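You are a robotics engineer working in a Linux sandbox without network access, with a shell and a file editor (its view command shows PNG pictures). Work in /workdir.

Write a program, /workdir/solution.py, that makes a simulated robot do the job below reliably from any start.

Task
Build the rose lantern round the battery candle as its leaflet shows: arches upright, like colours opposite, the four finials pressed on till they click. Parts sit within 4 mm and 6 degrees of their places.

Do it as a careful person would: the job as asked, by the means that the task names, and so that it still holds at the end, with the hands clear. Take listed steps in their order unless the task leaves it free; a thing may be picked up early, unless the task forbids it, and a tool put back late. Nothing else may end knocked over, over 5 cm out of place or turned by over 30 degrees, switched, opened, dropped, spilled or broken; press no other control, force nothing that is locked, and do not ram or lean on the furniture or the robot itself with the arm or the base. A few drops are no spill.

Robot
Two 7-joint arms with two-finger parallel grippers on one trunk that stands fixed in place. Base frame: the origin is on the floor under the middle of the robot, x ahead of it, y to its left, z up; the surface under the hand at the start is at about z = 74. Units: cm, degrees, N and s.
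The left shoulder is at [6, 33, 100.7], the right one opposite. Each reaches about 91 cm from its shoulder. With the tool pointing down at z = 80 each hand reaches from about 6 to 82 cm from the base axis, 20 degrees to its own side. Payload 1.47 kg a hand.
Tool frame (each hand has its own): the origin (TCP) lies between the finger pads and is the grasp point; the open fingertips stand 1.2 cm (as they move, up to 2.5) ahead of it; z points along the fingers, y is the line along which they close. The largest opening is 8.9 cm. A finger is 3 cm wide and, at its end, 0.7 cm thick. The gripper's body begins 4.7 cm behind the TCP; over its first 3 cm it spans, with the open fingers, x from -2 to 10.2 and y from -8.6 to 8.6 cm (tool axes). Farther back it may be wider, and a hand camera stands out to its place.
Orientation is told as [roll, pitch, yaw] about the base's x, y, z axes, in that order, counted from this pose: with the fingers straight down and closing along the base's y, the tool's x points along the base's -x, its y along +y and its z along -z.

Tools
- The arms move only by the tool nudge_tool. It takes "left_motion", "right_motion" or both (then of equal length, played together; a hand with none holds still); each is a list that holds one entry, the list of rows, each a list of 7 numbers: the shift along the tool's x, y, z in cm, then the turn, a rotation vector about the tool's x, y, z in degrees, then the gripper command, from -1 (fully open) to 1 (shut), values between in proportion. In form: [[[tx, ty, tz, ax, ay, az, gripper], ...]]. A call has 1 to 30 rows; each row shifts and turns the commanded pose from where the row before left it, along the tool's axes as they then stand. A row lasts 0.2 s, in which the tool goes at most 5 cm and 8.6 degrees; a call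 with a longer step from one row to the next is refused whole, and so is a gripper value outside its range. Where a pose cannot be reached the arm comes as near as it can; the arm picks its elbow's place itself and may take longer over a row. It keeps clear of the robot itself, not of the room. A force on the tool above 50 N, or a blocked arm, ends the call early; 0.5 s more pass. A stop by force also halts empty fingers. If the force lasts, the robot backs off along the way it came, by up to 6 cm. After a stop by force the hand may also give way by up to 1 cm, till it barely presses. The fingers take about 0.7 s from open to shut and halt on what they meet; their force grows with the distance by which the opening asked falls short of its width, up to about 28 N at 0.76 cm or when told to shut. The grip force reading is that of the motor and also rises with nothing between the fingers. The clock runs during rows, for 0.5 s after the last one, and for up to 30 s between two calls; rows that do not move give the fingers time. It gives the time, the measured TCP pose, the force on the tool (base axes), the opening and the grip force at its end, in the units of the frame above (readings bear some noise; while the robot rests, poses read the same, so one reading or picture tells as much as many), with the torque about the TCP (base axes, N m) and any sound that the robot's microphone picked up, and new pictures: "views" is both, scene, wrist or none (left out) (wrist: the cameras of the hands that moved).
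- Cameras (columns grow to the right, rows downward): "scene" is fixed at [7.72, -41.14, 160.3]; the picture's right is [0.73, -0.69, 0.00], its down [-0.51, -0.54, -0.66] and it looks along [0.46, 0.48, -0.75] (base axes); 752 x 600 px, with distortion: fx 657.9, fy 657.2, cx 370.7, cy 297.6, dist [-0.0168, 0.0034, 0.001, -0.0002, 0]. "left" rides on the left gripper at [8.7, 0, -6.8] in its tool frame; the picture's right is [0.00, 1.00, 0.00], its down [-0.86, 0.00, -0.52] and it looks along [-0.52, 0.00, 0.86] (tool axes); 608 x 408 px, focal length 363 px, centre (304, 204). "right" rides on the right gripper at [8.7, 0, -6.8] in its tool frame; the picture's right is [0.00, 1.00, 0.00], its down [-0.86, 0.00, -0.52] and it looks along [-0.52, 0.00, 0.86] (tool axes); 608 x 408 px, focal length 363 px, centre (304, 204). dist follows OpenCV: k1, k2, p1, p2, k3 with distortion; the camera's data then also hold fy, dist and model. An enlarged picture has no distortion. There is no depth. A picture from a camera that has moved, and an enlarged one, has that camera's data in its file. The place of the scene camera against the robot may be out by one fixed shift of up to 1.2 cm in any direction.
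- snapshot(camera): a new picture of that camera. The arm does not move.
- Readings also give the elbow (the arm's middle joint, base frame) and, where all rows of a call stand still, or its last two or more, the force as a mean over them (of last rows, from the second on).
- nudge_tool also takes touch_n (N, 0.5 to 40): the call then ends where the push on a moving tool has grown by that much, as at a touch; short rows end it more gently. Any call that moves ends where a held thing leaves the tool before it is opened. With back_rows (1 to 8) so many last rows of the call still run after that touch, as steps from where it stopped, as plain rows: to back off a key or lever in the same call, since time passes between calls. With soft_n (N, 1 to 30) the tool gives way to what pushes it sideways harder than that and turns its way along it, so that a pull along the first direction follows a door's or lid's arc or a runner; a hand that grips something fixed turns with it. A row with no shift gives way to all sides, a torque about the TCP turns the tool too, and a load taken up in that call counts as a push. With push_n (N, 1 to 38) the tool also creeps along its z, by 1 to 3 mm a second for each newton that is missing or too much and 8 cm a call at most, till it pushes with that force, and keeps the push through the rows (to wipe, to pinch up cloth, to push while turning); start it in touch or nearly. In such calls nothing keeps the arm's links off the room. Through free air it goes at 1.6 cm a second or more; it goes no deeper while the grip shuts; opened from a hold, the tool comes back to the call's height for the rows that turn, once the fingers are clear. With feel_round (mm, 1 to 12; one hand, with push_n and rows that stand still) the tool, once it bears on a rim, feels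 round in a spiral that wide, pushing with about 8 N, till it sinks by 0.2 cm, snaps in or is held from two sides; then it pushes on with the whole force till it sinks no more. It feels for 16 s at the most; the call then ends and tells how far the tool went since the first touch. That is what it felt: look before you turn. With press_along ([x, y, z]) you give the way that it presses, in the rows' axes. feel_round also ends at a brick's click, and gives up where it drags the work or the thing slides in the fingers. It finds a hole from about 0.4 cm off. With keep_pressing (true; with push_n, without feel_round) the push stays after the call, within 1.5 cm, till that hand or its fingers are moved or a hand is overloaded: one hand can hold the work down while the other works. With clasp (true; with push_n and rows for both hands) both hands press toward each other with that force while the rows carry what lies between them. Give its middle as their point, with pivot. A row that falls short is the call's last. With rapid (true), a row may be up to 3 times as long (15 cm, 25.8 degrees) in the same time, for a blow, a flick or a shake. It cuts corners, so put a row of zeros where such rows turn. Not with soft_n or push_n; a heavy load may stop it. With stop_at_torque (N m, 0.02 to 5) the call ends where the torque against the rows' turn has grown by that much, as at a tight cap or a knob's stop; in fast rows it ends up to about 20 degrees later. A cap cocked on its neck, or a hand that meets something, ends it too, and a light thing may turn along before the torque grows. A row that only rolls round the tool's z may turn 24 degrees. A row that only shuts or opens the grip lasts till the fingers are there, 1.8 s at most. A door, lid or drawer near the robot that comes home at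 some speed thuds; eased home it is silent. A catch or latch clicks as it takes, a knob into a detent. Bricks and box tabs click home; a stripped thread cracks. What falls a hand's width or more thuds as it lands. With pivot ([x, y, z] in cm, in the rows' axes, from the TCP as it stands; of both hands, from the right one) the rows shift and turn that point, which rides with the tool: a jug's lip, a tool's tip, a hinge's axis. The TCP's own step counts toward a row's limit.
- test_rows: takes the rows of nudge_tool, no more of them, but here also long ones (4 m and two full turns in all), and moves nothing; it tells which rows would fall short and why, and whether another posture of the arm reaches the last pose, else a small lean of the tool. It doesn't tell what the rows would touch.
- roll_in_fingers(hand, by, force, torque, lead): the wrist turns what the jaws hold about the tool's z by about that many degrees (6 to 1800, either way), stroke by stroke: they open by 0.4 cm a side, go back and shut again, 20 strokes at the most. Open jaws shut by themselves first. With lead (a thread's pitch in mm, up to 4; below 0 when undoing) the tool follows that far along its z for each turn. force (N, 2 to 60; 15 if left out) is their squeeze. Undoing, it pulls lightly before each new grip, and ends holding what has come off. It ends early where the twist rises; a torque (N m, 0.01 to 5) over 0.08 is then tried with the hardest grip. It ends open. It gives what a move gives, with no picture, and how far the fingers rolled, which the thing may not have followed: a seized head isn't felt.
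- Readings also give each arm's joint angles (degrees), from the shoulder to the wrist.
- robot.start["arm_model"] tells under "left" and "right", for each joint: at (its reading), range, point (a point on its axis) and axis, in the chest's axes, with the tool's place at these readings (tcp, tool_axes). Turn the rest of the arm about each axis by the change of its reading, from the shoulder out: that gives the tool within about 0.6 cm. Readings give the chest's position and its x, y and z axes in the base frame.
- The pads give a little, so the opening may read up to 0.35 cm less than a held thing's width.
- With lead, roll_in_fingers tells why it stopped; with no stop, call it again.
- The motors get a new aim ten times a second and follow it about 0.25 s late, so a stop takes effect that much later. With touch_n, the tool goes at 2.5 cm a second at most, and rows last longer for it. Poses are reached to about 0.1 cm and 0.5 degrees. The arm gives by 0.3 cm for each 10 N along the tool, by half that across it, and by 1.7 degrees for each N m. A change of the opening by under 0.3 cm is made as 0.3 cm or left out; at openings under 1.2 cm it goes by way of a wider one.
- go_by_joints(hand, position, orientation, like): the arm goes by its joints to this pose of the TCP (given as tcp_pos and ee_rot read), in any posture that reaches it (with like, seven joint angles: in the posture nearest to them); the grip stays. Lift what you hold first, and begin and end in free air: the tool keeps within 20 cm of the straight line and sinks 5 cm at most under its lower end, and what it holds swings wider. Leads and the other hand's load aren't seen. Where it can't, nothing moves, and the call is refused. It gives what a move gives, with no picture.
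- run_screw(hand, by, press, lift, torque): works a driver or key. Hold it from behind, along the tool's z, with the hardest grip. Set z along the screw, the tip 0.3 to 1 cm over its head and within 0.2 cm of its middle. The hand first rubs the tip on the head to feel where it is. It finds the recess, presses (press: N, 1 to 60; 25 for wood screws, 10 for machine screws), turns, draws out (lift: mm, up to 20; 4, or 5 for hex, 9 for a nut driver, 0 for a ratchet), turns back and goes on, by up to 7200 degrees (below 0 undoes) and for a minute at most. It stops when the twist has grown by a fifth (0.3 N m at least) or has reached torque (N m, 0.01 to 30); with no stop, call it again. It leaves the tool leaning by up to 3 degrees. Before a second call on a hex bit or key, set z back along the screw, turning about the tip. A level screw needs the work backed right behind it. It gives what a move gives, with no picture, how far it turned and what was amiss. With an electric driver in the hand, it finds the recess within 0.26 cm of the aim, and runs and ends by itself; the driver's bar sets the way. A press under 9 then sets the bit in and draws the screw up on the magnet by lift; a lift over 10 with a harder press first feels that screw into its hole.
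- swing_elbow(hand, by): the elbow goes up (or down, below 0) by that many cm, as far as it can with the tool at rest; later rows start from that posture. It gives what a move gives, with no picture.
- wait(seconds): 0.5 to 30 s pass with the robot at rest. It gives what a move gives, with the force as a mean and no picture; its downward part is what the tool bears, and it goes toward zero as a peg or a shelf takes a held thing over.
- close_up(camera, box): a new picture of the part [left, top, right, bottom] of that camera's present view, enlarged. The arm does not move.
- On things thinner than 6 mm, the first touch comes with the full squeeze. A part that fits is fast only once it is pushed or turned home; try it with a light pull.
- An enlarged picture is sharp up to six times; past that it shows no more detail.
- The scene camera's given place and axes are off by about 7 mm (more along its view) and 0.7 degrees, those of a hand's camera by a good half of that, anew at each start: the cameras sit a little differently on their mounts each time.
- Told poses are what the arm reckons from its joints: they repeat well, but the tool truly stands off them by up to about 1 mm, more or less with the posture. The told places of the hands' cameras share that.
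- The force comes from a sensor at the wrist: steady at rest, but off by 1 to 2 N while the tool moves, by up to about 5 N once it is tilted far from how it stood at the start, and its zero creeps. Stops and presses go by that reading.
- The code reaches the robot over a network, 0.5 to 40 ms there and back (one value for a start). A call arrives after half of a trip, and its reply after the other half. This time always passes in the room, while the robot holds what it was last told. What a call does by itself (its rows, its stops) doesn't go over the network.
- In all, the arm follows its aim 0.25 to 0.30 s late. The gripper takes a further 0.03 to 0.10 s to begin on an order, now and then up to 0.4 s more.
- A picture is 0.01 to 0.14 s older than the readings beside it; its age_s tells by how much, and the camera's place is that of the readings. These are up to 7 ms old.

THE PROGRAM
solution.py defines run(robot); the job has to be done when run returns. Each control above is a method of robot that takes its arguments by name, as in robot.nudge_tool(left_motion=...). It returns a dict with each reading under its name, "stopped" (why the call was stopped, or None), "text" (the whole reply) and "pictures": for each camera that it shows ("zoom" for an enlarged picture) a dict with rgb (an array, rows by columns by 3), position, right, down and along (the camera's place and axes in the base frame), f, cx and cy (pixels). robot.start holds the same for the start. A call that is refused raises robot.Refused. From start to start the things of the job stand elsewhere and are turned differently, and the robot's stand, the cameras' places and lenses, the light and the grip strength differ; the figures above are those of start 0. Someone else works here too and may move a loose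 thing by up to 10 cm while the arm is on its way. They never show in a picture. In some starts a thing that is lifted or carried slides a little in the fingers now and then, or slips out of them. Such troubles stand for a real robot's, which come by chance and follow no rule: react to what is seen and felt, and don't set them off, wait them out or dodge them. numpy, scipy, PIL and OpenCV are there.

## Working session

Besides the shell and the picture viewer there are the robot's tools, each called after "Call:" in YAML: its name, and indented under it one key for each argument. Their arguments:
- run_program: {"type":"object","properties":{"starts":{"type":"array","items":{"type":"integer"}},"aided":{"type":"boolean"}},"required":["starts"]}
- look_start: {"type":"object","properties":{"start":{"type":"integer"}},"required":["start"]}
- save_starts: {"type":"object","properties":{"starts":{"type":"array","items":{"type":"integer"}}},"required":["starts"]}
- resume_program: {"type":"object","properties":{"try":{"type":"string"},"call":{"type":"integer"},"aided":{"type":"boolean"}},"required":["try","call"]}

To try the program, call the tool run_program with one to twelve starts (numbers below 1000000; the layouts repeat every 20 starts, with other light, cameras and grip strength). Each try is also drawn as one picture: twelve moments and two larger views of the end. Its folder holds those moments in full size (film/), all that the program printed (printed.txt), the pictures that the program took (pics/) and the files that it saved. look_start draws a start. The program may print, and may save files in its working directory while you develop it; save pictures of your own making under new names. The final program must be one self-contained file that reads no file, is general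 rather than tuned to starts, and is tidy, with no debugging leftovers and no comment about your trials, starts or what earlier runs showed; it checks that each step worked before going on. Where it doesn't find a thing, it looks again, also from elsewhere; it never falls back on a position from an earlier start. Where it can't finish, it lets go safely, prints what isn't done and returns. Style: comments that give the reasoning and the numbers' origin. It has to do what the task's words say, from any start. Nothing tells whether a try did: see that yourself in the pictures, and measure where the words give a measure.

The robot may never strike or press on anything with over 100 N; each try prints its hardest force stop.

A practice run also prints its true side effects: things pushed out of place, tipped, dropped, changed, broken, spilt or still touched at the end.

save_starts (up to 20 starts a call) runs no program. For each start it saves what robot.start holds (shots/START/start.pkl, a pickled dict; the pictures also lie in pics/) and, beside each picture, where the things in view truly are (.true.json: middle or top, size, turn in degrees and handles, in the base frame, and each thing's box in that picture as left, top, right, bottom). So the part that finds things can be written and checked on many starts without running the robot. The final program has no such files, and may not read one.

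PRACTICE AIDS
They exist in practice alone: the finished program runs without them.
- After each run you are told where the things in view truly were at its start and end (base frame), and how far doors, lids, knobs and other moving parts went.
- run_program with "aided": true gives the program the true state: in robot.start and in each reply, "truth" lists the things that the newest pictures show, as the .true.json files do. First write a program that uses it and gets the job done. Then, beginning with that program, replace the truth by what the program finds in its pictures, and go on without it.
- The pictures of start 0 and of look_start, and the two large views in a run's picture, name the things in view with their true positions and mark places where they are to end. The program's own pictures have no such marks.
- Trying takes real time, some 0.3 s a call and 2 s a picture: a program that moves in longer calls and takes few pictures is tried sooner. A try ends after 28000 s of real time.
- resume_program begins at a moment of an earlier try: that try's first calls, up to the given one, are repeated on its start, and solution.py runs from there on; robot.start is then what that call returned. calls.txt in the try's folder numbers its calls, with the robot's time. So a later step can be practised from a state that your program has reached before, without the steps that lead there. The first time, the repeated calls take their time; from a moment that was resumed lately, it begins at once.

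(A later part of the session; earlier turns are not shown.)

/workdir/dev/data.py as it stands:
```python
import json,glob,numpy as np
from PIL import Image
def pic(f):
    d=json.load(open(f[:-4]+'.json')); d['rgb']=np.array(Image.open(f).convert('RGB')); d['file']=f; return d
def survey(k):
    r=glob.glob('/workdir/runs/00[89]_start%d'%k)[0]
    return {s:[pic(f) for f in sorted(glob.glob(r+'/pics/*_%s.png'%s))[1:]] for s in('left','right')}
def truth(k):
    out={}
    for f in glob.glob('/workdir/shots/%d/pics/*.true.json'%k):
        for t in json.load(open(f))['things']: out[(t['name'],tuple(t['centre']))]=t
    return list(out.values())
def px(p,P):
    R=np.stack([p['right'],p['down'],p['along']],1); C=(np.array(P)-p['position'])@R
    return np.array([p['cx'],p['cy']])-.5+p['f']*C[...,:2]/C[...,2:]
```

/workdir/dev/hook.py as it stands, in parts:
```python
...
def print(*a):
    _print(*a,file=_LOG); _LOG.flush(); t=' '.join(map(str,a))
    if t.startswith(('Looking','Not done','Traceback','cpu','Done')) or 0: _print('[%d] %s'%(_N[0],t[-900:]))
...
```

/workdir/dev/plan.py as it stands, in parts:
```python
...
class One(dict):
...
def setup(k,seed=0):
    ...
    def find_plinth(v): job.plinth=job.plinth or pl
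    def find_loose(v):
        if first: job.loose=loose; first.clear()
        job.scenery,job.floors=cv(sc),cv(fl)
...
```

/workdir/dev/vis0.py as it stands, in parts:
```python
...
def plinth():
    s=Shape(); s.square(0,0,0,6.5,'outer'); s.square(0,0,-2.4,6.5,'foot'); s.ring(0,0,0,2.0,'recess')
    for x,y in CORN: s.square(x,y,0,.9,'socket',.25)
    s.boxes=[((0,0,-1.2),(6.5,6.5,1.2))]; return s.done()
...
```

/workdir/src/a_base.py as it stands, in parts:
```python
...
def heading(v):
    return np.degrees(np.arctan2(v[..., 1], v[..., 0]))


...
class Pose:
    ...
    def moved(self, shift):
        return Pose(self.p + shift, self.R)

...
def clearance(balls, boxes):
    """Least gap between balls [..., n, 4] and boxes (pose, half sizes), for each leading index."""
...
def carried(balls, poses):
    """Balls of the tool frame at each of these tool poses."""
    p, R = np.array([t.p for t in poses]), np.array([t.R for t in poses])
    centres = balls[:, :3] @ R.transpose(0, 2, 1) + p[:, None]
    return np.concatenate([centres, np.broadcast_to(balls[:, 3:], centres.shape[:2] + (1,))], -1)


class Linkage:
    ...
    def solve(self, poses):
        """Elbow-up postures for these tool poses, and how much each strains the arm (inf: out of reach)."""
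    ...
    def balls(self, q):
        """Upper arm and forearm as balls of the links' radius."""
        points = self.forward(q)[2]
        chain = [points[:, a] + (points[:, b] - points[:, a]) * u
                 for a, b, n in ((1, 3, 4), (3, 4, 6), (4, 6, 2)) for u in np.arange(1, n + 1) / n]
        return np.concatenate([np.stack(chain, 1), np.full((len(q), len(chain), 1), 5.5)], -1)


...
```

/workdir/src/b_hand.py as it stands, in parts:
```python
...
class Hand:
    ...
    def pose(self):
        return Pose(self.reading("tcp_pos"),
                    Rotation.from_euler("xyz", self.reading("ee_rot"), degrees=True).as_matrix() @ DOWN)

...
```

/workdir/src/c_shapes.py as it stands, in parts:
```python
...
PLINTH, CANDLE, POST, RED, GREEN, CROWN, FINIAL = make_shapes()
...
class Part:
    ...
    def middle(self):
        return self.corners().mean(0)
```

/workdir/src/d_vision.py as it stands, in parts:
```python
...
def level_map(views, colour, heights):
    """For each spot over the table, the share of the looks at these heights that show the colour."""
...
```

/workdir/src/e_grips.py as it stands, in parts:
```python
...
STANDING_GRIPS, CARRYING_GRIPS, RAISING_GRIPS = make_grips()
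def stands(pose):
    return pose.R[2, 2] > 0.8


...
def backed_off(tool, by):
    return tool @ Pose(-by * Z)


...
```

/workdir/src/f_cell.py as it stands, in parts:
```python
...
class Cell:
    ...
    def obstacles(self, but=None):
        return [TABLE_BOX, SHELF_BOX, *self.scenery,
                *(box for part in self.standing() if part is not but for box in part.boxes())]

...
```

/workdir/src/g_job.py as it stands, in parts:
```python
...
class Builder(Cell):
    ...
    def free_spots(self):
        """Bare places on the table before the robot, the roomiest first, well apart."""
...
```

```bash
cd /workdir && sed -n 200,390p src/d_vision.py; cat dev/plan.py dev/hook.py
```

```text
                                     J.T @ (weight * off) - so_far / sigma ** 2)
        change = change.reshape(-1, 6)
        for freedom, by in zip(freedoms, change):
            freedom.move(by)
        for view, by in zip(views, change[len(freedoms):]):
            view.slack += by
        views[0].hand.mount += change[-1]

    tally = {key: np.array([0.0, 4.0]) for key in (*parts, *freedoms)}    # what hardly shows gets a low share
    for _, j, e in measure(freedoms, 0.1):
        off, merit = e.nearest()
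        for key in (e.part, freedoms[j]):
            tally[key] += ((np.abs(off) < 0.6 + 0.035 * e.scale) & (merit > 0.3)).sum(), e.count
    return {key: found / count for key, (found, count) in tally.items()}


# ---------------------------------------------------------------- finding

CELL = 0.25    # the maps' grain
GROUND = np.stack(np.meshgrid(np.arange(20, 96, CELL), np.arange(-62, 52, CELL), [0.0], indexing="ij"), -1)[:, :, 0]


def map_index(points):
    """Column and row in a map."""
    return (points - GROUND[0, 0])[..., 1::-1] / CELL


def level_map(views, colour, heights):
    """For each spot over the table, the share of the looks at these heights that show the colour."""
    hits, looks = 0, 1e-3
    for view, z in itertools.product(views, heights):
        uv = view.pixels(GROUND + z * Z)
        hits = hits + sample(view.mask(colour) * view.mask("free"), uv)
        looks = looks + sample(view.mask("free"), uv)
    return (hits / looks).astype(np.float32)


def mean_at(level, offsets):
    """The map's mean over these offsets from each spot."""
    k = np.rint(np.asarray(offsets)[:, :2] / CELL).astype(int)
    half = np.abs(k).max()
    kernel = np.zeros((2 * half + 1,) * 2, np.float32)
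    np.add.at(kernel, tuple((k + half).T), 1 / len(k))
    return cv2.filter2D(level, -1, kernel, borderType=cv2.BORDER_CONSTANT)


def circle(radius):
    return np.array([turn(Z, a)[:, 0] * radius for a in range(0, 360, 15)])


def best_spots(scores, yaws, least, apart, z):
    """Upright poses at the peaks of score maps (one for each yaw), the best first."""
    scores = np.array(scores)
    top, poses = scores.max(0), []
    while top.max() > least and len(poses) < 12:
        # The middle of the peak's plateau.
        i = np.unravel_index(top.argmax(), top.shape)
        p = GROUND[(top > top[i] - 0.03) & (flat_distance(GROUND, GROUND[i]) < 1.2)].mean(0)
        poses.append(upright(p + z * Z, yaws[scores[:, i[0], i[1]].argmax()]))
        top[flat_distance(GROUND, p) < apart] = 0
    return poses


def find_squares(views, z, half, window):
    """Dark squares whose top is at that height, with a window, without one, or either (None)."""
    dark, yaws = level_map(views, "dark", [z]), np.arange(0, 90, 5)
    side = np.c_[np.ones(9), np.linspace(-1, 1, 9), np.zeros(9)]
    rims = [np.vstack([side @ turn(Z, yaw + a).T for a in (0, 90, 180, 270)]) for yaw in yaws]
    middle = mean_at(dark, circle(2.6))
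    odd = 0 if window is None else 0.6 * (middle if window else 1 - middle)
    return best_spots([mean_at(dark, rim * (half - 0.5)) - 0.7 * mean_at(dark, rim * (half + 0.7)) - odd
                       for rim in rims], yaws, 0.35, 9, z)


def find_candles(views):
    z = TABLE + TRAY_FLOOR
    pale = level_map(views, "pale", [z + CANDLE_BODY - 0.3])
    return best_spots([mean_at(pale, circle(1.4)) - 1.5 * mean_at(pale, circle(2.8))], [0], 0.4, 4, z)


def find_posts(views):
    z = TABLE + RACK_FLOOR
    wood = level_map(views, "wood", z + np.array([3, 5, 7, 9, 11])) - 0.3 * level_map(views, "wood", [z + 15])
    return best_spots([mean_at(wood, circle(0.4)) - mean_at(wood, circle(2.6))], [0], 0.4, 3.5, z)


def find_panels(views, colour):
    """The plain rim of a panel: its top and, lower down, its two sides."""
    z, yaws = TABLE + RACK_FLOOR, np.arange(0, 180, 4)
    top, sides = level_map(views, colour, [z + PANEL_HIGH - 0.5]), level_map(views, colour, z + np.array([4, 6, 8]))
    top = 0.6 * top - 0.3 * level_map(views, colour, [z + PANEL_HIGH + 2])
    ways = [turn(Z, yaw)[:, 0] for yaw in yaws]
    return best_spots([mean_at(top, np.outer(np.linspace(-3.6, 3.6, 15), way))
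                       + 0.4 * mean_at(sides, np.outer([-3.6, 3.6], way)) for way in ways], yaws, 0.33, 6, z)


def find_finials(views):
    """Only their places: which way they point takes a closer look."""
    gold = level_map(views, "gold", [TABLE + 1.1])
    return best_spots([mean_at(gold, circle(0.45)) - 0.8 * mean_at(gold, circle(1.9))], [0], 0.45, 1.6, TABLE)


def find_patches(views, colour, z):
    """The map's spots [n, 3] of each patch of that colour that is bigger than a hand."""
    level = cv2.morphologyEx((level_map(views, colour, [z]) > 0.3).astype(np.uint8), cv2.MORPH_OPEN, np.ones((3, 3)))
    labels, count = ndimage.label(cv2.morphologyEx(level, cv2.MORPH_CLOSE, np.ones((5, 5))))
    return [spots for spots in (GROUND[labels == i + 1] for i in range(count)) if len(spots) * CELL ** 2 > 45]


def keep_to_table(views):
    """Blanks what lies beyond the table's edges: the floor has the posts' colour."""
    table = np.zeros(GROUND.shape[:2], np.float32)
    spots = np.vstack([GROUND[0, :1], *find_patches(views, "teal", TABLE)])
    cv2.fillConvexPoly(table, cv2.convexHull(map_index(spots[1:] if len(spots) > 1 else spots).astype(np.int32)), 1)
    for view in views:
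        pixels = np.stack(np.meshgrid(*map(np.arange, view.size)), -1)
        view.mask("free")[:] *= sample(table, map_index(view.on_level(pixels, TABLE)))


def box_round(spots, high):
    (x, y), size, yaw = cv2.minAreaRect(spots[:, :2].astype(np.float32))
    return upright([x, y, TABLE + high / 2], yaw), np.r_[size, high] / 2


def leaflet_box(spots):
    """The leaflet's board is 42 cm wide and 30 long, and leans back by about 30 degrees from the patch's near side."""
    hull = cv2.convexHull(spots[:, :2].astype(np.float32), clockwise=False)[:, 0]
    hull = cv2.approxPolyDP(hull[:, None], 0.8, True)[:, 0]
    a, b = max(zip(hull, np.roll(hull, -1, 0)), key=lambda side: side[0][1] - side[1][1] - side[0][0])
    foot = upright(np.r_[(a + b) / 2, TABLE], heading(a - b) - 90)
    half = np.array([3, max(np.linalg.norm(a - b) / 2, 21), 16])
    return foot @ Pose(0 * Z, turn(Y, 26)) @ Pose([half[0], 0, half[2]]), half


def find_scenery(views, rack_at):
    """Boxes for what stands about (leaflet, rack, shirts, the tray's rim), and for the rack's and tray's floors."""
    boxes, floors = [], []
    for spots in find_patches(views, "white", TABLE + 0.5):
        if spots[:, 0].min() > 60 and np.ptp(spots[:, 1]) > 28:
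            boxes.append(leaflet_box(spots))
        elif flat_distance(spots.mean(0), rack_at) < 15:
            boxes.append(box_round(spots, RACK_TOP))
            floors.append(box_round(spots, RACK_FLOOR))
        else:
            boxes.append(box_round(spots, 6.5))
    for spots in find_patches(views, "pink", TABLE + RAIL_TOP):
        pose, half = box_round(spots, RAIL_TOP)
        if np.abs(half[:2] - 12).max() < 2.5:    # the tray is 25 by 23 cm
            floors.append(box_round(spots, TRAY_FLOOR))
            for axis, s in itertools.product((X, Y), (-1, 1)):
                boxes.append((pose @ Pose(s * axis * (half - 0.4)), half * (1 - axis) + 0.25 * axis))
    return boxes, floors


def lying(shape, ground):
    """A long part on its side, its middle over the ground pose, pointing along that pose's x."""
    low, high = shape.corners().min(0), shape.corners().max(0)
    return ground @ Pose([-high[2] / 2, 0, -low[0]], turn(Y, 90))


def finial_pose(view, near, floor):
    """The finial nearest to that spot, standing or lying, whichever outline covers its gold best; or None."""
    scale = view.f / np.linalg.norm(near - view.camera.p)
    grain = min(16 / scale, 1)    # 16 px a cm are enough here
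    gold = cv2.resize(view.mask("gold") * view.mask("free"), None, fx=grain, fy=grain, interpolation=cv2.INTER_AREA)
    gold = ndimage.binary_fill_holes(cv2.morphologyEx(gold, cv2.MORPH_CLOSE, np.ones((5, 5))) > 0.5)
    labels, count = ndimage.label(gold)
    blobs = [(np.argwhere(labels == i + 1)[:, ::-1].mean(0), labels == i + 1) for i in range(count)]
    blobs = [(view.on_level((at + 0.5) / grain - 0.5, floor + 0.9), at, blob) for at, blob in blobs
             if blob.sum() > 1.2 * (scale * grain) ** 2]
    if not blobs:
        return None
    spot, at, blob = min(blobs, key=lambda entry: flat_distance(entry[0], near))
    rings = np.array([circle(r) + z * Z for r, z in FINIAL.lathes[0]])
    best = (0.7, None)
    for pose in [upright(spot - 0.9 * Z)] + [lying(FINIAL, upright(spot - 0.9 * Z, yaw)) for yaw in range(0, 360, 10)]:
        for _ in range(2):    # the second time with the outline's middle on the blob's
            outline, uv = np.zeros(blob.shape, np.uint8), (view.pixels(pose.at(rings)) + 0.5) * grain - 0.5
            for pair in np.concatenate([uv[:-1], uv[1:]], 1):
                cv2.fillConvexPoly(outline, cv2.convexHull(np.rint(16 * pair).astype(np.int32)), 1, cv2.LINE_8, 4)
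            middle = np.argwhere(outline)[:, ::-1].mean(0) if outline.any() else at
            pose = pose.moved(spot - view.on_level((middle + 0.5) / grain - 0.5, spot[2]))
        overlap = (blob & (outline > 0)).sum() / (blob | (outline > 0)).sum()
        best = max(best, (overlap, pose), key=lambda entry: entry[0])
    return best[1]
"""plan.py K...: runs the job's planning on layouts with ideal perception and motion"""
import sys,pickle,time,glob
sys.path.insert(0,'/workdir/dev')
from data import *
import off
exec(''.join(open(f).read() for f in sorted(glob.glob('/workdir/src/[a-g]_*.py'))))
np.set_printoptions(suppress=True,linewidth=200)
V=0
class Rob:
    class Refused(Exception): pass
    def __init__(s,k):
        s.start=pickle.load(open('/workdir/shots/%d/start.pkl'%k,'rb')); s.state={a:b for a,b in s.start.items() if a!='pictures'}; s.state['stopped']=None; s.n=0
    def put(s,side,pose,q):
        s.state[side+'_tcp_pos']=pose.p; s.state[side+'_ee_rot']=Rotation.from_matrix(pose.R@DOWN).as_euler('xyz',degrees=True); s.state[side+'_joint angles']=np.degrees(q); return s.state
    def go_by_joints(s,hand,position,like,orientation):
        s.n+=1; return s.put(hand,Pose(position,Rotation.from_euler('xyz',orientation,degrees=True).as_matrix()@DOWN),np.radians(like))
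LOG=[]
def follow(h,poses,**o):
    q,st=h.arm.solve(poses)
    if not np.isfinite(st).all() and h.cell.scenery is not UNSEEN: LOG.append('UNREACH %s %s'%(h.side,poses[-1].p.round()))
    h.cell.note(h.robot.put(h.side,poses[-1],q[-1])); h.aim=poses[-1]; return False
def grip(h,w):
    h.asked=w; h.robot.state[h.side+'_gripper_width']=w if w else h.cell.want; h.cell.note(h.robot.state)
Hand.follow=follow; Hand.grip=grip; Hand.look=lambda h,*a:type('V',(),dict(slack=np.zeros(6),camera=h.pose@Pose(CAMERA_AT,CAMERA_AXES),hand=h))()
class One(dict):
    def __missing__(s,k): return 1.0
fit=lambda *a,**k:One()
trace=lambda *a:None
_pr=print
print=lambda *a: LOG.append(' '.join(map(str,a))) if not str(a[0]).startswith('   ') else None
_pick=Builder.pick
def pick(s,hand,part,pose,g):
    s.want=g.width; t=pose@g.pose; LOG.append('%s:%s%d'%(part.name[:4],hand.side[0],round(np.degrees(np.arcsin(t.R[2,0]))))); return _pick(s,hand,part,pose,g)
Builder.pick=pick
def lower(s,h,goal,m): h.go(goal); LOG[-1]+='(%.1f)'%h.arm.solve([goal])[1][0]; return 0
Builder.lower=lower; Builder.press_home=lambda *a:True
_obs=Builder.observe
def obs(s,h,p):
    r=_obs(s,h,p)
    if not r: LOG.append('NOWATCH')
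    return r
Builder.observe=obs
_tr=Hand.travel
def tr(h,g):
    try: _tr(h,g)
    except NoWay: LOG.append('noway[%s %s>%s y%d]'%(h.side[0],h.aim.p.round().astype(int),g.p.round().astype(int),g.yaw)); raise
Hand.travel=tr
def setup(k,seed=0):
    rng=np.random.default_rng(k+100*seed); job=Builder(Rob(k)); T=truth(k); views=off.sviews(k); off.keep_to_table(views)
    by={'grooved post':POST,'red window panel':RED,'green window panel':GREEN,'lantern crown':CROWN,'battery candle':CANDLE,'finial':FINIAL}
    loose=[]
    for t in T:
        c=np.array(t['centre'])
        if 'plinth' in t['name']: pl=Part(PLINTH,upright([*c[:2],76.4],t['yaw']))
        elif t['name'] in by:
            sh=by[t['name']]; z=t['foot_top_z'][0]
            pose=upright([*c[:2],z],t['yaw']) if t['tilt']<45 else lying(sh,upright([*c[:2],74.4 if c[2]>75 else 74],rng.uniform(0,360)))
            loose.append(Part(sh,pose))
    rack=np.mean([p.pose.p for p in loose if p.shape in RACKED],0)
    sc,fl=off.find_scenery(views,rack); cv=lambda L:[(Pose(p.p,p.R),h) for p,h in L]
    bare=off.level_map(views,'teal',[TABLE]); first=[1]
    def look_round(r):
        for h in job.hands:
            if not h.load: h.other.rest(); h.grip(FULL_OPEN); h.travel(Pose([46,29*h.sign,104],tool_axes(180,27)))
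    def find_plinth(v): job.plinth=job.plinth or pl
    def find_loose(v):
        if first: job.loose=loose; first.clear()
        job.scenery,job.floors=cv(sc),cv(fl)
    job.look_round,job.find_plinth,job.find_loose=look_round,find_plinth,find_loose
    globals()['level_map']=lambda *a:bare
    globals()['finial_pose']=lambda v,spot,fl:min((p for p in job.loose if p.shape is FINIAL),key=lambda p:flat_distance(p.middle,spot)).pose
    return job,loose
if __name__=='__main__':
    for k in map(int,sys.argv[1:]):
        LOG.clear(); t=time.time(); job,loose=setup(k%20,k//20)
        for sh in KIT:
            n=sum(p.shape is sh for p in loose)
            if n!=KIT[sh]: LOG.append('(%d %s)'%(n,NAMES[sh])); 
        keep=dict(KIT); KIT.update({sh:sum(p.shape is sh for p in loose) for sh in KIT})
        job.build(); KIT.update(keep); _pr(k,'%ds %d legs'%(time.time()-t,job.robot.n),' '.join(LOG),flush=True)


# ======== DEV ONLY ========
import pickle as _pk, traceback as _tb, base64 as _b64, zlib as _zl, time as _time
import sys
_N=[0]; _SUM=[]; _LOG=open('log.txt','w'); _print=print
def print(*a):
    _print(*a,file=_LOG); _LOG.flush(); t=' '.join(map(str,a))
    if t.startswith(('Looking','Not done','Traceback','cpu','Done')) or 0: _print('[%d] %s'%(_N[0],t[-900:]))
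class _Rec:
    def __init__(s,r):
        s._r=r; s.start=dict(r.start); s.Refused=r.Refused
        if _STATE: s.start['arm_model']=_STATE['arm_model']; _N[0]=_STATE['call']
    def __getattr__(s,n):
        def f(**kw):
            _N[0]+=1
            try: o=getattr(s._r,n)(**kw)
            except s._r.Refused as e:
                print('   [%d] REFUSED'%_N[0],n,e); raise
            if n=='test_rows' and 'every row' not in o['text']: print('   [%d] test:'%_N[0],o['text'][:400].split('(',1)[-1][:90].replace('\n',' | '))
            extra={a:b for a,b in o.items() if not a.startswith(('left_','right_','chest','time_s','text','pictures','truth','stopped','every row','left joints','right joints'))}
            if n not in('test_rows','snapshot','close_up') and (o['stopped'] or extra): print("   [%d]"%_N[0],n,(o["stopped"] or "").replace("the force on the tool changed by as much as was asked; the commanded pose now lies on the row's line, as far along as the tool got","TOUCH"),extra or "")
            return o
        return f
def trace(hand,goal):
    print('   [%d] at'%_N[0],(hand.pose.p-goal.p).round(2),'rot',np.degrees(to_rotvec(hand.pose.R@goal.R.T)).round(1),'F',hand.reading('ft_force'),'w',hand.opening)
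_vi=View.__init__
def _vinit(s,*a):
    _vi(s,*a); s.n=_N[0]
View.__init__=_vinit
_fit=fit; _FITS=[]
def _pp(p): return (p.p.copy(),p.R.copy())
def fit(views,freedoms,others=(),**kw):
    parts=[p for f in freedoms for p in f.parts]; before={p:p.pose for p in parts}
    rec=dict(n=_N[0],kw=kw,views=[dict(n=v.n,side=v.hand.side,mount=v.hand.mount.copy(),balance=v.hand.balance,slack=v.slack.copy(),hands=[(_pp(p),h) for p,h in v.hands]) for v in views],
        free=[dict(parts=[(p.name,_pp(p.pose)) for p in f.parts],frame=_pp(f.frame),sigma=f.sigma,above=f.above) for f in freedoms],others=[(p.name,_pp(p.pose)) for p in others if p not in parts])
    out=_fit(views,freedoms,others,**kw)
    if not _QUIET[0] or kw.get('calibrate'):
        _FITS.append(rec)
        print('   [%d] fit'%_N[0],' | '.join('%s %s %s %s'%(f.parts[0].name,'/'.join('%d'%(100*out[p]) for p in f.parts),f.moved[:3].round(2),np.degrees(f.moved[3:]).round(1)) for f in freedoms))
    return out
_QUIET=[0]
def _wrap(cls,name,quiet=False,before=None,after=None):
    f=getattr(cls,name)
    def g(s,*a,**k):
        if before: before(s,*a)
        _QUIET[0]+=quiet
        try: r=f(s,*a,**k)
        except Trouble as e:
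            if not hasattr(e,'said'): e.said=1; print('   [%d] trouble in %s: %s'%(_N[0],name,e))
            raise
        finally: _QUIET[0]-=quiet
        if after: after(s,r,*a)
        return r
    setattr(cls,name,g)
def _ps(p): return '%s(%.1f,%.1f,%.1f|%d)'%(p.name,*p.pose.p,p.pose.yaw)
def _save(s,*a):
    st=dict(call=_N[0],arm_model=s.robot.start['arm_model'],hands=[dict(aim=_pp(h.aim),asked=h.asked,mount=h.mount,balance=h.balance) for h in s.hands],scenery=[(_pp(p),h) for p,h in s.scenery],floors=[(_pp(p),h) for p,h in s.floors],
      bare=(s.bare*255).astype(np.uint8),plinth=_pp(s.plinth.pose),rack_at=s.rack_at,loose=[(p.name,_pp(p.pose)) for p in s.loose],mounted=[(p.name,_pp(p.pose),_pp(t)) for p,t in s.mounted.items()])
    if not any(h.load for h in s.hands): _STATES[_N[0]]=_b64.b64encode(_zl.compress(_pk.dumps(st)))
    print('== [%d] t=%s add %s'%(_N[0],s.reply.get('time_s'),NAMES[a[0]]))
_STATES={}
def _restore(s):
    st=_STATE; by={v:k for k,v in NAMES.items()}
    for h,d in zip(s.hands,st['hands']): h.aim=Pose(*d['aim']); h.asked=d['asked']; h.mount=d['mount']; h.balance=d['balance']; h.calibrated=True
    s.scenery=[(Pose(*p),h) for p,h in st['scenery']]; s.floors=[(Pose(*p),h) for p,h in st['floors']]; s.bare=st['bare']/np.float32(255)
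    s.plinth=Part(PLINTH,Pose(*st['plinth'])); s.rack_at=st['rack_at']; s.loose=[Part(by[n],Pose(*p)) for n,p in st['loose']]
    s.mounted={Part(by[n],Pose(*p)):Pose(*t) for n,p,t in st['mounted']}
_wrap(Cell,'find_loose',True,after=lambda s,r,*a:print('   [%d] found'%_N[0],_ps(s.plinth),' '.join(_ps(p) for p in s.loose)))
_wrap(Cell,'find_plinth',True)
_wrap(Cell,'calibrate',True,after=lambda s,r,h:print('   mount',h.side,h.mount[:3].round(2),np.degrees(h.mount[3:]).round(2),s.plinth.pose.p.round(2)))
_wrap(Builder,'add',before=_save)
_wrap(Builder,'pick',before=lambda s,h,p,pose,g:print('   pick',h.side,_ps(p),'tool yaw %d tilt %d'%((pose@g.pose).yaw,np.degrees(np.arcsin((pose@g.pose).R[2,0])))))
_wrap(Builder,'mount')
def _post(h,r,g,*a):
    q=np.degrees(h.arm.solve([g])[0][0]); d=h.reading('joint angles')
    if np.abs(q-d).max()>25: print('   [%d] posture'%_N[0],h.side,g.p.round(),d.round(),'plan',q.round())
_wrap(Hand,'travel',after=_post)
_FAILS=[]
_trv=Hand.travel
def _travel(h,goal):
    try: return _trv(h,goal)
    except Dropped: raise
    except Trouble as e:
        print('   noway',h.side,h.aim.p.round(1),'->',goal.p.round(1),'yaw %d tilt %d'%(goal.yaw,np.degrees(np.arcsin(goal.R[2,0]))),h.reading('joint angles').round(),np.degrees(h.arm.solve([goal])[0][0]).round())
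        _FAILS.append(dict(n=_N[0],side=h.side,aim=_pp(h.aim),goal=_pp(goal),reply={k:v for k,v in h.cell.reply.items() if k!='pictures'},boxes=[(_pp(p),b) for p,b in h.cell.obstacles()],balls=h.balls(),start={k:v for k,v in h.robot.start.items() if k!='pictures'}))
        raise
Hand.travel=_travel
_STATE=None
#STATE
_prep=Builder.prepare
if _STATE: Builder.prepare=lambda s,r: _prep(s,r) if r else _restore(s)
_run=run
def run(robot):
    np.set_printoptions(suppress=True,linewidth=200)
    t0=_time.process_time()
    try: _run(_Rec(robot))
    except Exception: print(_tb.format_exc())
    finally:
        print('cpu %.0f s'%(_time.process_time()-t0))
        with open('rec.pkl','wb') as f: _pk.dump(dict(fits=_FITS,states=_STATES,fails=_FAILS),f)
```

```bash
cd /workdir && export OMP_NUM_THREADS=1 && (timeout 550 python dev/plan.py 0 2 3 5 6 7 8 > tmp/p1.txt 2>&1 & timeout 550 python dev/plan.py 10 11 13 14 15 16 17 18 19 > tmp/p2.txt 2>&1; wait); cat tmp/p1.txt tmp/p2.txt | cut -c1-900
```

```text
0 92s 211 legs cand:r0(0.0) post:l0(0.0) post:l0(0.0) post:l0(0.0) post:l0(0.0) red :l0(0.0) red :l0(0.0) gree:l0(0.0) gree:l0(0.0) crow:r0(0.0) fini:r0 fini:r0 fini:r0 Looking again: no finial can be reached. fini:r0 fini:r0 fini:r0 Looking again: no finial can be reached. fini:r0 fini:r0 fini:r0 Looking again: no finial can be reached. fini:r0 fini:r0 fini:r0 Looking again: no finial can be reached. Not done: finial, finial, finial, finial
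2 37s 98 legs cand:r0(0.0) post:l0(0.0) post:l0(0.0) post:r0(0.0) post:r0(0.0) red :l0(0.0) red :l0(0.0) gree:l0(0.0) gree:l0(0.0) crow:r0(0.0) Looking again: a finial can't be reached. Looking again: a finial can't be reached. Looking again: a finial can't be reached. Looking again: a finial can't be reached. Not done: finial, finial, finial, finial
3 42s 108 legs cand:r0(0.0) post:l0(0.0) post:l0(0.0) post:l0(0.0) post:l0(0.0) red :l0(0.0) red :l0(0.0) gree:l0(0.0) gree:l0(0.0) crow:r0(0.0) fini:r0 fini:l60 fini:r16(0.0) Looking again: a finial can't be reached. Looking again: a finial can't be reached. Looking again: a finial can't be reached. Looking again: a finial can't be reached. Not done: finial, finial, finial
5 35s 90 legs (3 finial) cand:r0(0.0) post:l0(0.0) post:l0(0.0) post:l0(0.0) post:l0(0.0) red :l0(0.0) red :l0(0.0) gree:l0(0.0) gree:l0(0.0) crow:r0(0.0) Looking again: a finial can't be reached. Looking again: a finial can't be reached. Looking again: a finial can't be reached. Looking again: a finial can't be reached. Not done: finial, finial, finial
6 49s 125 legs cand:r20(0.0) post:l0(0.0) post:l0(0.0) post:l0(0.0) post:l15(0.0) red :l0(0.0) red :l0(0.0) gree:l0(0.0) gree:l0(0.0) crow:r15(0.0) fini:r0 fini:l0 fini:r60 fini:l16(0.0) Looking again: a finial can't be reached. Looking again: a finial can't be reached. Looking again: a finial can't be reached. Looking again: a finial can't be reached. Not done: finial, finial, finial
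7 88s 178 legs cand:r0(0.0) post:l0(0.0) post:l0(0.0) post:l0(0.0) post:l0(0.0) red :l0(0.0) red :l0(0.0) gree:l0(0.0) gree:l0(0.0) crow:r0(0.0) fini:r0 fini:l0 fini:l0 Looking again: no finial can be reached. fini:l0 fini:l0 fini:l0 Looking again: no finial can be reached. fini:l0 fini:l0 fini:l0 Looking again: no finial can be reached. fini:l0 fini:l0 fini:l0 Looking again: no finial can be reached. Not done: finial, finial, finial, finial
8 95s 215 legs cand:r0(0.0) post:l0(0.0) post:l0(0.0) post:l0(0.0) post:l0(0.0) red :l0(0.0) red :l0(0.0) gree:l0(0.0) gree:l0(0.0) crow:r0(0.0) fini:r0 fini:l0 fini:l0 Looking again: no finial can be reached. fini:l60 fini:r16(0.0) fini:r0 fini:l0 fini:l0 Looking again: no finial can be reached. fini:l60 fini:r16(0.0) fini:r0 fini:l0 fini:l0 Looking again: no finial can be reached. fini:l60 fini:r16(0.0) fini:r0 fini:l0 fini:l0 Looking again: no finial can be reached. Not done: finial
10 23s 77 legs cand:r20(0.0) post:l0(0.0) post:l0(0.0) post:l15(0.0) post:l15(0.0) red :l0(0.0) red :l0(0.0) gree:l0(0.0) Looking again: no green panel can be reached. Looking again: no green panel can be reached. Looking again: no green panel can be reached. Looking again: no green panel can be reached. Not done: green panel, crown, finial, finial, finial, finial
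11 89s 185 legs cand:r0(0.0) post:l0(0.0) post:l0(0.0) post:l0(0.0) post:l0(0.0) red :l0(0.0) red :l0(0.0) gree:l0(0.0) gree:l0(0.0) crow:r0(0.0) fini:r0 fini:l0 fini:l0 Looking again: no finial can be reached. fini:l0 fini:l0 fini:l0 Looking again: no finial can be reached. fini:l0 fini:l0 fini:l0 Looking again: no finial can be reached. fini:l0 fini:l0 fini:l0 Looking again: no finial can be reached. Not done: finial, finial, finial, finial
13 77s 157 legs cand:r20(0.0) post:l0(0.0) post:l0(0.0) post:l0(0.0) post:l0(0.0) red :l0(0.0) red :l0(0.0) gree:l0(0.0) gree:l0(0.0) crow:r0(0.0) fini:r0 fini:r0 fini:r0 Looking again: no finial can be reached. fini:r0 fini:r0 fini:r0 Looking again: no finial can be reached. fini:r0 fini:r0 fini:r0 Looking again: no finial can be reached. fini:r0 fini:r0 fini:r0 Looking again: no finial can be reached. Not done: finial, finial, finial, finial
14 48s 122 legs cand:r20(0.0) post:l0(0.0) post:l0(0.0) post:l0(0.0) post:l15(0.0) red :l0(0.0) red :l18(0.0) gree:l0(0.0) gree:l18(0.0) crow:r15(0.0) fini:l0 fini:r60 fini:l16(0.0) fini:r60 fini:r0(0.0) Looking again: a finial can't be reached. Looking again: a finial can't be reached. Looking again: a finial can't be reached. Looking again: a finial can't be reached. Not done: finial, finial
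15 87s 192 legs cand:r0(0.0) post:l0(0.0) post:l0(0.0) post:l0(0.0) post:l15(0.0) red :l0(0.0) red :l18(0.0) gree:l0(0.0) gree:l18(0.0) crow:r0(0.0) fini:r0 fini:r0 fini:l0 Looking again: no finial can be reached. fini:r60 fini:l16(0.0) fini:r0(0.0) fini:r0 fini:r0 fini:r0 Looking again: no finial can be reached. fini:l0 fini:l0 fini:l0 Looking again: no finial can be reached. fini:l60 fini:r16(0.0) fini:r22 fini:r0 fini:r0 Looking again: no finial can be reached. Not done: finial
16 58s 138 legs cand:r0(0.0) post:r0(0.0) post:r0(0.0) post:r0(0.0) post:r0(0.0) red :r0(0.0) red :r18(0.0) gree:r0(0.0) gree:r18(0.0) crow:r0(0.0) fini:r0 fini:l0 fini:l60 fini:l16(0.0) fini:r0 fini:l0 fini:l60 fini:l16(0.0) Looking again: a finial can't be reached. Looking again: a finial can't be reached. Looking again: a finial can't be reached. Looking again: a finial can't be reached. Not done: finial, finial
17 84s 185 legs cand:r0(0.0) post:l0(0.0) post:l0(0.0) post:l0(0.0) post:l0(0.0) red :l0(0.0) red :l0(0.0) gree:l0(0.0) gree:l0(0.0) crow:r0(0.0) fini:r0 fini:l0 fini:l0 Looking again: no finial can be reached. fini:l0 fini:l0 fini:l0 Looking again: no finial can be reached. fini:l0 fini:l0 fini:l0 Looking again: no finial can be reached. fini:l0 fini:l0 fini:l0 Looking again: no finial can be reached. Not done: finial, finial, finial, finial
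18 64s 160 legs cand:r20(0.0) post:l0(0.0) post:l0(0.0) post:l0(0.0) post:l0(0.0) red :l0(0.0) red :l0(0.0) gree:l0(0.0) gree:l0(0.0) crow:r0(0.0) fini:r0 fini:l0 fini:r60 fini:l16(0.0) fini:r0 fini:l0 fini:r60 fini:l16(0.0) fini:l42 fini:l60 fini:r16(0.0) Looking again: a finial can't be reached. Looking again: a finial can't be reached. Looking again: a finial can't be reached. Looking again: a finial can't be reached. Not done: finial
```

```bash
cd /workdir && export OMP_NUM_THREADS=1 && cat > tmp/d1.py <<'E'
import sys; sys.path.insert(0,'dev')
import plan; from plan import *
P=plan._pr
def parts(hand,tools,balls,rise,boxes):
    lifted = [tool.moved(rise * Z) for tool in tools]
    poses = tools + [backed_off(tool, 4.5) for tool in tools] + lifted
    q, strain = hand.arm.solve(poses)
    g=np.array([clearance(carried(balls, poses), [b]) for b in boxes]); ga=clearance(hand.arm.balls(q), boxes) - 1
    n=len(tools)
    return strain.reshape(3,n).max(0), g.min(0).reshape(3,n).min(0), g.reshape(len(boxes),3,n).min(1).argmin(0), ga.reshape(3,n).min(0), np.degrees(q[:n])
for k in map(int,sys.argv[1:]):
    job,loose=setup(k); job.find_plinth(0); job.find_loose(0); job.bare=plan.level_map()
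    job.loose=[p for p in loose if p.shape is FINIAL]
    P('layout',k,'plinth',job.plinth.pose.p.round(), 'boxes',[(b[0].p.round(),b[1].round(1)) for b in job.scenery])
    P('spots',[p.round()[:2] for p in job.free_spots()])
    for part in job.loose:
        P('finial',part.middle.round(1),'dir',round(heading(part.pose.R[:,2])),stands(part.pose))
        for h in job.hands[1:]:
            gs=CARRYING_GRIPS[FINIAL]
            for g in gs:
                s,gap,which,ga,q=parts(h,[part.pose@g.pose],g.balls,5,job.obstacles(part))
                P('   ',h.side,'w',g.width,'yaw %d tilt %d'%((part.pose@g.pose).yaw,np.degrees(np.arcsin((part.pose@g.pose).R[2,0]))),s.round(1),gap.round(2),which,ga.round(1))
E
python tmp/d1.py 2
```

```text
layout 2 plinth [51. -8. 76.] boxes [(array([ 56., -54.,  77.]), array([ 8. , 11.6,  3.2])), (array([58., 10., 75.]), array([ 7.1, 11. ,  1. ])), (array([58., 21., 75.]), array([ 2.5, 10.8,  1. ])), (array([86., -7., 87.]), array([ 3, 21, 16])), (array([ 58., -41.,  75.]), array([ 0.2, 12.7,  0.6])), (array([ 58., -18.,  75.]), array([ 0.2, 12.7,  0.6])), (array([ 71., -30.,  75.]), array([11.6,  0.2,  0.6])), (array([ 46., -30.,  75.]), array([11.6,  0.2,  0.6]))]
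spots [array([38., 23.]), array([39., -0.]), array([ 36., -22.]), array([41., 30.]), array([ 36., -30.]), array([54., 32.])]
finial [ 48.  -21.9  75.2] dir 94 False
    right w 1.7 yaw -265 tilt 0 [0.] [-0.5] [9] [10.6]
    right w 1.7 yaw -265 tilt 22 [0.] [-0.52] [9] [8.6]
    right w 1.7 yaw -265 tilt 42 [0.2] [-0.51] [9] [5.6]
    right w 2.5 yaw -175 tilt 0 [0.] [0.13] [9] [10.5]
    right w 2.5 yaw -175 tilt 22 [4.4] [0.51] [7] [10.]
    right w 2.5 yaw -175 tilt 42 [32.8] [0.52] [7] [8.6]
    right w 1.7 yaw -85 tilt 0 [0.] [-0.5] [9] [10.6]
    right w 1.7 yaw -85 tilt 22 [0.] [-0.45] [9] [9.]
    right w 1.7 yaw -85 tilt 42 [0.1] [-0.48] [9] [5.9]
    right w 2.5 yaw 4 tilt 0 [3.] [0.13] [9] [10.5]
    right w 2.5 yaw 4 tilt 22 [inf] [0.39] [9] [9.2]
    right w 2.5 yaw 4 tilt 42 [inf] [0.49] [7] [7.]
finial [ 54.7 -40.2  75.2] dir 107 False
    right w 1.7 yaw -252 tilt 0 [0.] [-0.49] [6] [6.5]
    right w 1.7 yaw -252 tilt 22 [0.] [-0.22] [6] [9.3]
    right w 1.7 yaw -252 tilt 42 [0.] [-0.37] [6] [6.4]
    right w 2.5 yaw -162 tilt 0 [0.] [-0.4] [2] [6.5]
    right w 2.5 yaw -162 tilt 22 [1.3] [-0.49] [2] [5.]
    right w 2.5 yaw -162 tilt 42 [0.2] [-1.34] [2] [1.9]
    right w 1.7 yaw -72 tilt 0 [0.] [-0.49] [6] [6.5]
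    right w 1.7 yaw -72 tilt 22 [0.] [-0.22] [6] [4.3]
    right w 1.7 yaw -72 tilt 42 [0.2] [-1.05] [2] [1.5]
    right w 2.5 yaw 17 tilt 0 [0.9] [-0.4] [2] [6.5]
    right w 2.5 yaw 17 tilt 22 [1.8] [-0.13] [2] [6.7]
    right w 2.5 yaw 17 tilt 42 [2.] [-0.08] [2] [5.6]
finial [ 66.7 -39.2  75.2] dir -67 False
    right w 1.7 yaw -66 tilt 0 [0.] [-0.36] [6] [7.]
    right w 1.7 yaw -66 tilt 22 [0.] [-0.35] [6] [4.5]
    right w 1.7 yaw -66 tilt 42 [inf] [-0.6] [2] [2.1]
    right w 2.5 yaw 23 tilt 0 [0.6] [-0.5] [6] [7.]
    right w 2.5 yaw 23 tilt 22 [1.7] [-0.31] [6] [6.9]
    right w 2.5 yaw 23 tilt 42 [inf] [-1.68] [5] [5.8]
    right w 1.7 yaw -246 tilt 0 [0.] [-0.36] [6] [7.]
    right w 1.7 yaw -246 tilt 22 [0.] [0.08] [6] [9.9]
    right w 1.7 yaw -246 tilt 42 [0.] [0.09] [6] [8.6]
    right w 2.5 yaw -156 tilt 0 [0.] [-0.5] [6] [7.]
    right w 2.5 yaw -156 tilt 22 [0.2] [-0.25] [2] [5.2]
    right w 2.5 yaw -156 tilt 42 [5.7] [-1.32] [2] [1.9]
finial [ 47.5 -32.1  75.2] dir 33 False
    right w 1.7 yaw 33 tilt 0 [0.4] [-0.43] [9] [10.5]
    right w 1.7 yaw 33 tilt 22 [1.6] [-0.11] [9] [10.2]
    right w 1.7 yaw 33 tilt 42 [2.] [0.01] [9] [8.4]
    right w 2.5 yaw -236 tilt 0 [0.] [-0.41] [9] [10.5]
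    right w 2.5 yaw -236 tilt 22 [0.] [-0.17] [9] [9.5]
    right w 2.5 yaw -236 tilt 42 [0.2] [-0.09] [9] [7.1]
    right w 1.7 yaw -146 tilt 0 [0.] [-0.43] [9] [10.5]
    right w 1.7 yaw -146 tilt 22 [1.1] [-0.52] [9] [8.8]
    right w 1.7 yaw -146 tilt 42 [1.5] [-0.25] [9] [6.4]
    right w 2.5 yaw -56 tilt 0 [0.] [-0.41] [9] [10.5]
    right w 2.5 yaw -56 tilt 22 [0.2] [-0.52] [9] [7.5]
    right w 2.5 yaw -56 tilt 42 [0.7] [-0.29] [9] [2.9]
```

```bash
cd /workdir && cat dev/data.py dev/off.py; python - <<'E'
import sys; sys.path.insert(0,'dev')
from data import *
import numpy as np
T=truth(2)
for t in T:
    if 'tray' in t['name'] or 'finial' in t['name']: print(t)
for k in range(20):
    T=truth(k); tr=[t for t in T if 'tray' in t['name']][0]
    a=np.radians(tr['yaw']); R=np.array([[np.cos(a),np.sin(a)],[-np.sin(a),np.cos(a)]])
    print(k,np.round(tr['centre'],1),round(tr['yaw']),[ (t['name'][:3] if 'fin' in t['name'] else t['name'][-4:],*(R@(np.array(t['centre'])-tr['centre'])[:2]).round(1).tolist(),round(t['centre'][2],1)) for t in T if any(n in t['name'] for n in('finial','candle','crown'))])
E
```

```text
import json,glob,numpy as np
from PIL import Image
def pic(f):
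    d=json.load(open(f[:-4]+'.json')); d['rgb']=np.array(Image.open(f).convert('RGB')); d['file']=f; return d
def survey(k):
    r=glob.glob('/workdir/runs/00[89]_start%d'%k)[0]
    return {s:[pic(f) for f in sorted(glob.glob(r+'/pics/*_%s.png'%s))[1:]] for s in('left','right')}
def truth(k):
    out={}
    for f in glob.glob('/workdir/shots/%d/pics/*.true.json'%k):
        for t in json.load(open(f))['things']: out[(t['name'],tuple(t['centre']))]=t
    return list(out.values())
def px(p,P):
    R=np.stack([p['right'],p['down'],p['along']],1); C=(np.array(P)-p['position'])@R
    return np.array([p['cx'],p['cy']])-.5+p['f']*C[...,:2]/C[...,2:]
import sys; sys.path.insert(0,'/workdir/dev')
from data import *
exec(''.join(open('/workdir/src/'+f).read() for f in ('a_base.py','c_shapes.py','d_vision.py')))
class FH:
    def __init__(s,side): s.side=side; s.mount=np.zeros(6); s.balance=np.ones(3); s.opening=8.89; s.pose=None
def mkview(p,h,opening=8.89):
    u,_,v=np.linalg.svd(np.stack([p['right'],p['down'],p['along']],1)); ua,_,va=np.linalg.svd(CAMERA_AXES)
    h.pose=Pose(p['position'],u@v)@Pose(CAMERA_AT,ua@va).inverse(); h.opening=opening
    return View(p,h,[h])
def sviews(k):
    S=survey(k); out=[]
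    g=np.stack(np.meshgrid(np.arange(32,45.),np.arange(-30,30.),[74.]),-1).reshape(-1,3)
    for s in S:
        h=FH(s); vs=[mkview(p,h) for p in S[s]]
        h.balance=np.array([135,150,150])/np.median(np.vstack([sample(v.rgb,v.pixels(g[v.shows(g)])[None])[0] for v in vs if v.shows(g).any()]),0)
        out+=vs
    return out
def draw(view,parts,others=(),scale=1):
    im=np.clip(view.rgb*1.25,0,255).astype(np.uint8); im=cv2.resize(im,None,fx=scale,fy=scale,interpolation=cv2.INTER_CUBIC)
    boxes=[b for p in {*parts,*others} for b in p.boxes(True)]
    for p in parts:
        e=Edges(view,p,Freedom([p],[1]*3,[1]*3),boxes,.1)
        if not e.count: continue
        off,m=e.nearest(); ok=(np.abs(off)<.6+.035*e.scale)&(m>.3)
        for uv,o in zip(e.at,ok): cv2.circle(im,tuple(np.rint(((uv+.5)*scale-.5)*16).astype(int)),16,(0,255,0) if o else (255,0,255),-1,cv2.LINE_AA,4)
    return im
def sheet(ims,cols,out='/workdir/tmp/a.png'):
    ims=list(ims)+[ims[0]*0]*(-len(ims)%cols)
    Image.fromarray(np.vstack([np.hstack(ims[i:i+cols]) for i in range(0,len(ims),cols)])).save(out)
{'name': 'finial', 'centre': [48.0, -21.9, 75.2], 'size': [1.7, 1.7, 2.5], 'yaw': 21.0, 'tilt': 90, 'foot_top_z': [74.2, 76.3]}
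{'name': 'finial', 'centre': [54.7, -40.2, 75.2], 'size': [1.7, 1.7, 2.5], 'yaw': 65.0, 'tilt': 90, 'foot_top_z': [74.2, 76.3]}
{'name': 'finial', 'centre': [66.7, -39.2, 75.2], 'size': [1.7, 1.7, 2.5], 'yaw': 104.0, 'tilt': 90, 'foot_top_z': [74.2, 76.3]}
{'name': 'finial', 'centre': [47.5, -32.1, 75.2], 'size': [1.7, 1.7, 2.5], 'yaw': 6.0, 'tilt': 90, 'foot_top_z': [74.2, 76.3]}
{'name': 'lantern parts tray', 'centre': [58.0, -30.3, 74.6], 'size': [23.0, 25.0, 1.2], 'yaw': -90.0, 'tilt': 0, 'foot_top_z': [74.0, 75.2], 'box': [0, 157, 57, 288]}
0 [ 58.  -25.3  74.6] -90 [('rown', -3.5, 4.0, 75.6), ('ndle', 8.0, 2.2, 76.3), ('fin', -1.6, -16.9, 74.8), ('fin', -2.5, -5.5, 75.2), ('fin', 6.6, -4.3, 75.2), ('fin', 5.3, -9.1, 75.2)]Traceback (most recent call last):
  File "<stdin>", line 8, in <module>
IndexError: list index out of range
```

```bash
cd /workdir && python - <<'E'
import sys; sys.path.insert(0,'dev')
from data import *
import numpy as np
for k in range(20):
    T=truth(k); tr=[t for t in T if 'tray' in t['name']]
    if not tr: print(k,'no tray',[(t['name'][-5:],t['centre']) for t in T if any(n in t['name'] for n in('finial','candle','crown'))]); continue
    tr=tr[0]
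    print(k,np.round(tr['centre'][:2],1),round(tr['yaw']),' '.join('%s(%.1f,%.1f,%.1f)'%(t['name'][:3] if 'fin' in t['name'] else t['name'][-4:],*(np.array(t['centre'])-tr['centre'])[:2],t['centre'][2]-74) for t in T if any(n in t['name'] for n in('finial','candle','crown'))))
E
ls runs/021_start2/pics | head -30
```

```text
0 [ 58.  -25.3] -90 rown(4.0,3.5,1.6) ndle(2.2,-8.0,2.3) fin(-16.9,1.6,0.8) fin(-5.5,2.5,1.2) fin(-4.3,-6.6,1.2) fin(-9.1,-5.3,1.2)
1 no tray [('crown', [62.0, -21.8, 75.6]), ('andle', [48.3, -34.0, 76.3]), ('inial', [37.8, -17.3, 74.8]), ('inial', [53.3, -22.8, 75.2]), ('inial', [54.4, -31.0, 75.2]), ('inial', [68.5, -34.0, 75.2])]
2 [ 58.  -30.3] -90 rown(4.0,3.5,1.6) ndle(1.3,-8.4,2.3) fin(-10.0,8.4,1.2) fin(-3.3,-9.9,1.2) fin(8.7,-8.9,1.2) fin(-10.5,-1.8,1.2)
3 [ 63.  -25.3] -90 rown(4.0,3.5,1.6) ndle(-2.0,-8.6,2.3) fin(-19.9,9.7,0.8) fin(-8.0,-8.6,1.2) fin(7.6,-8.6,1.2) fin(-10.5,4.7,1.2)
4 [ 63.  -20.3] -90 rown(4.0,3.5,1.6) ndle(4.0,-7.2,2.3) fin(-23.3,11.5,0.8) fin(-5.4,-2.4,1.2) fin(-10.7,-4.9,1.2) fin(-6.6,6.8,1.2)
5 [ 58.  -25.3] -90 rown(4.0,3.5,1.6) ndle(-1.5,-6.8,2.3) fin(-7.5,2.5,1.6) fin(11.0,-6.3,1.2) fin(-10.5,6.2,1.2)
6 no tray [('crown', [62.0, -11.8, 75.6]), ('andle', [63.4, -24.2, 76.3]), ('inial', [39.6, -8.7, 74.8]), ('inial', [55.8, -24.8, 75.2]), ('inial', [47.4, -8.7, 75.2]), ('inial', [49.1, -21.4, 75.2])]
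7 no tray [('crown', [62.0, -16.8, 75.6]), ('andle', [51.6, -27.4, 76.3]), ('inial', [39.6, -22.1, 74.8]), ('inial', [50.8, -22.1, 75.2]), ('inial', [56.6, -25.9, 75.2]), ('inial', [68.7, -27.0, 75.2])]
8 [ 62.1 -19. ] -91 rown(4.1,3.4,1.6) ndle(-0.4,-6.8,2.3) fin(-23.6,5.1,0.8) fin(-10.0,-5.3,1.2) fin(9.6,-5.2,1.2) fin(6.4,-8.2,1.2)
9 [ 68.  -35.3] -90 rown(4.0,3.5,1.6) ndle(10.3,-9.3,2.3) fin(-4.7,9.1,1.2) fin(5.0,-7.5,1.2) fin(-2.4,-9.7,1.2) fin(-3.5,-6.3,1.2)
10 [ 68.  -25.3] -90 rown(4.0,3.5,1.6) ndle(6.7,-8.9,2.3) fin(-20.1,12.2,0.8) fin(-10.3,2.3,1.2) fin(-3.7,-10.1,1.2) fin(-8.1,-1.6,1.2)
11 no tray [('crown', [67.0, -11.8, 75.6]), ('andle', [55.6, -18.2, 76.3]), ('inial', [41.8, -14.6, 74.8]), ('inial', [53.0, -12.8, 75.2]), ('inial', [73.1, -21.4, 75.2]), ('inial', [58.0, -12.7, 75.2])]
12 [ 63.  -20.3] -90 rown(4.0,3.5,1.6) ndle(8.3,-8.4,2.3) fin(-10.3,9.5,1.2) fin(-2.7,-5.2,1.2) fin(-6.5,4.2,1.2) fin(20.1,-1.8,0.8)
13 [ 58.  -25.3] -90 rown(4.0,3.5,1.6) ndle(7.7,-8.9,2.3) fin(-5.1,8.9,1.2) fin(-0.5,-4.6,1.2) fin(-8.7,-8.7,1.2) fin(-10.6,-4.7,1.2)
14 [ 63.  -20.3] -90 rown(4.0,3.5,1.6) ndle(-6.9,-8.9,2.3) fin(-16.3,14.3,0.8) fin(-7.0,-0.6,1.2) fin(9.5,-9.0,1.2) fin(9.8,-5.5,1.2)
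15 [ 63.  -25.3] -90 rown(4.0,3.5,1.6) ndle(4.0,-7.2,2.3) fin(-16.5,13.8,0.8) fin(-7.5,2.5,1.6) fin(-6.6,-5.5,1.2) fin(-3.7,-9.2,1.2)
16 no tray [('crown', [62.0, -31.8, 75.6]), ('andle', [49.3, -33.5, 76.3]), ('inial', [40.6, -22.6, 74.8]), ('inial', [51.1, -40.5, 75.2]), ('inial', [54.2, -44.7, 75.2]), ('inial', [55.0, -41.2, 75.2])]
17 [ 63.  -20.3] -90 rown(4.0,3.5,1.6) ndle(-6.2,-6.7,2.3) fin(-20.5,5.9,0.8) fin(-10.2,-1.6,1.2) fin(11.0,-8.6,1.2) fin(-8.0,2.8,1.2)
18 no tray [('crown', [62.0, -11.8, 75.6]), ('andle', [48.2, -23.2, 76.3]), ('inial', [41.6, -14.6, 74.8]), ('inial', [53.6, -16.1, 75.2]), ('inial', [56.5, -25.1, 75.2]), ('inial', [67.5, -24.7, 75.2])]
19 [ 58.  -15.3] -90 rown(4.0,3.5,1.6) ndle(5.0,-9.2,2.3) fin(-22.0,0.5,0.8) fin(19.7,-12.5,0.8) fin(-10.6,-4.8,1.2) fin(-4.8,2.3,1.2)
000_left.json
000_left.png
000_right.json
000_right.png
000_scene.json
000_scene.png
010_left.json
010_left.png
012_left.json
012_left.png
014_left.json
014_left.png
018_right.json
018_right.png
020_right.json
020_right.png
022_right.json
022_right.png
026_zoom.json
026_zoom.png
029_zoom.json
029_zoom.png
034_left.json
034_left.png
037_left.json
037_left.png
039_left.json
039_left.png
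043_right.json
043_right.png
```

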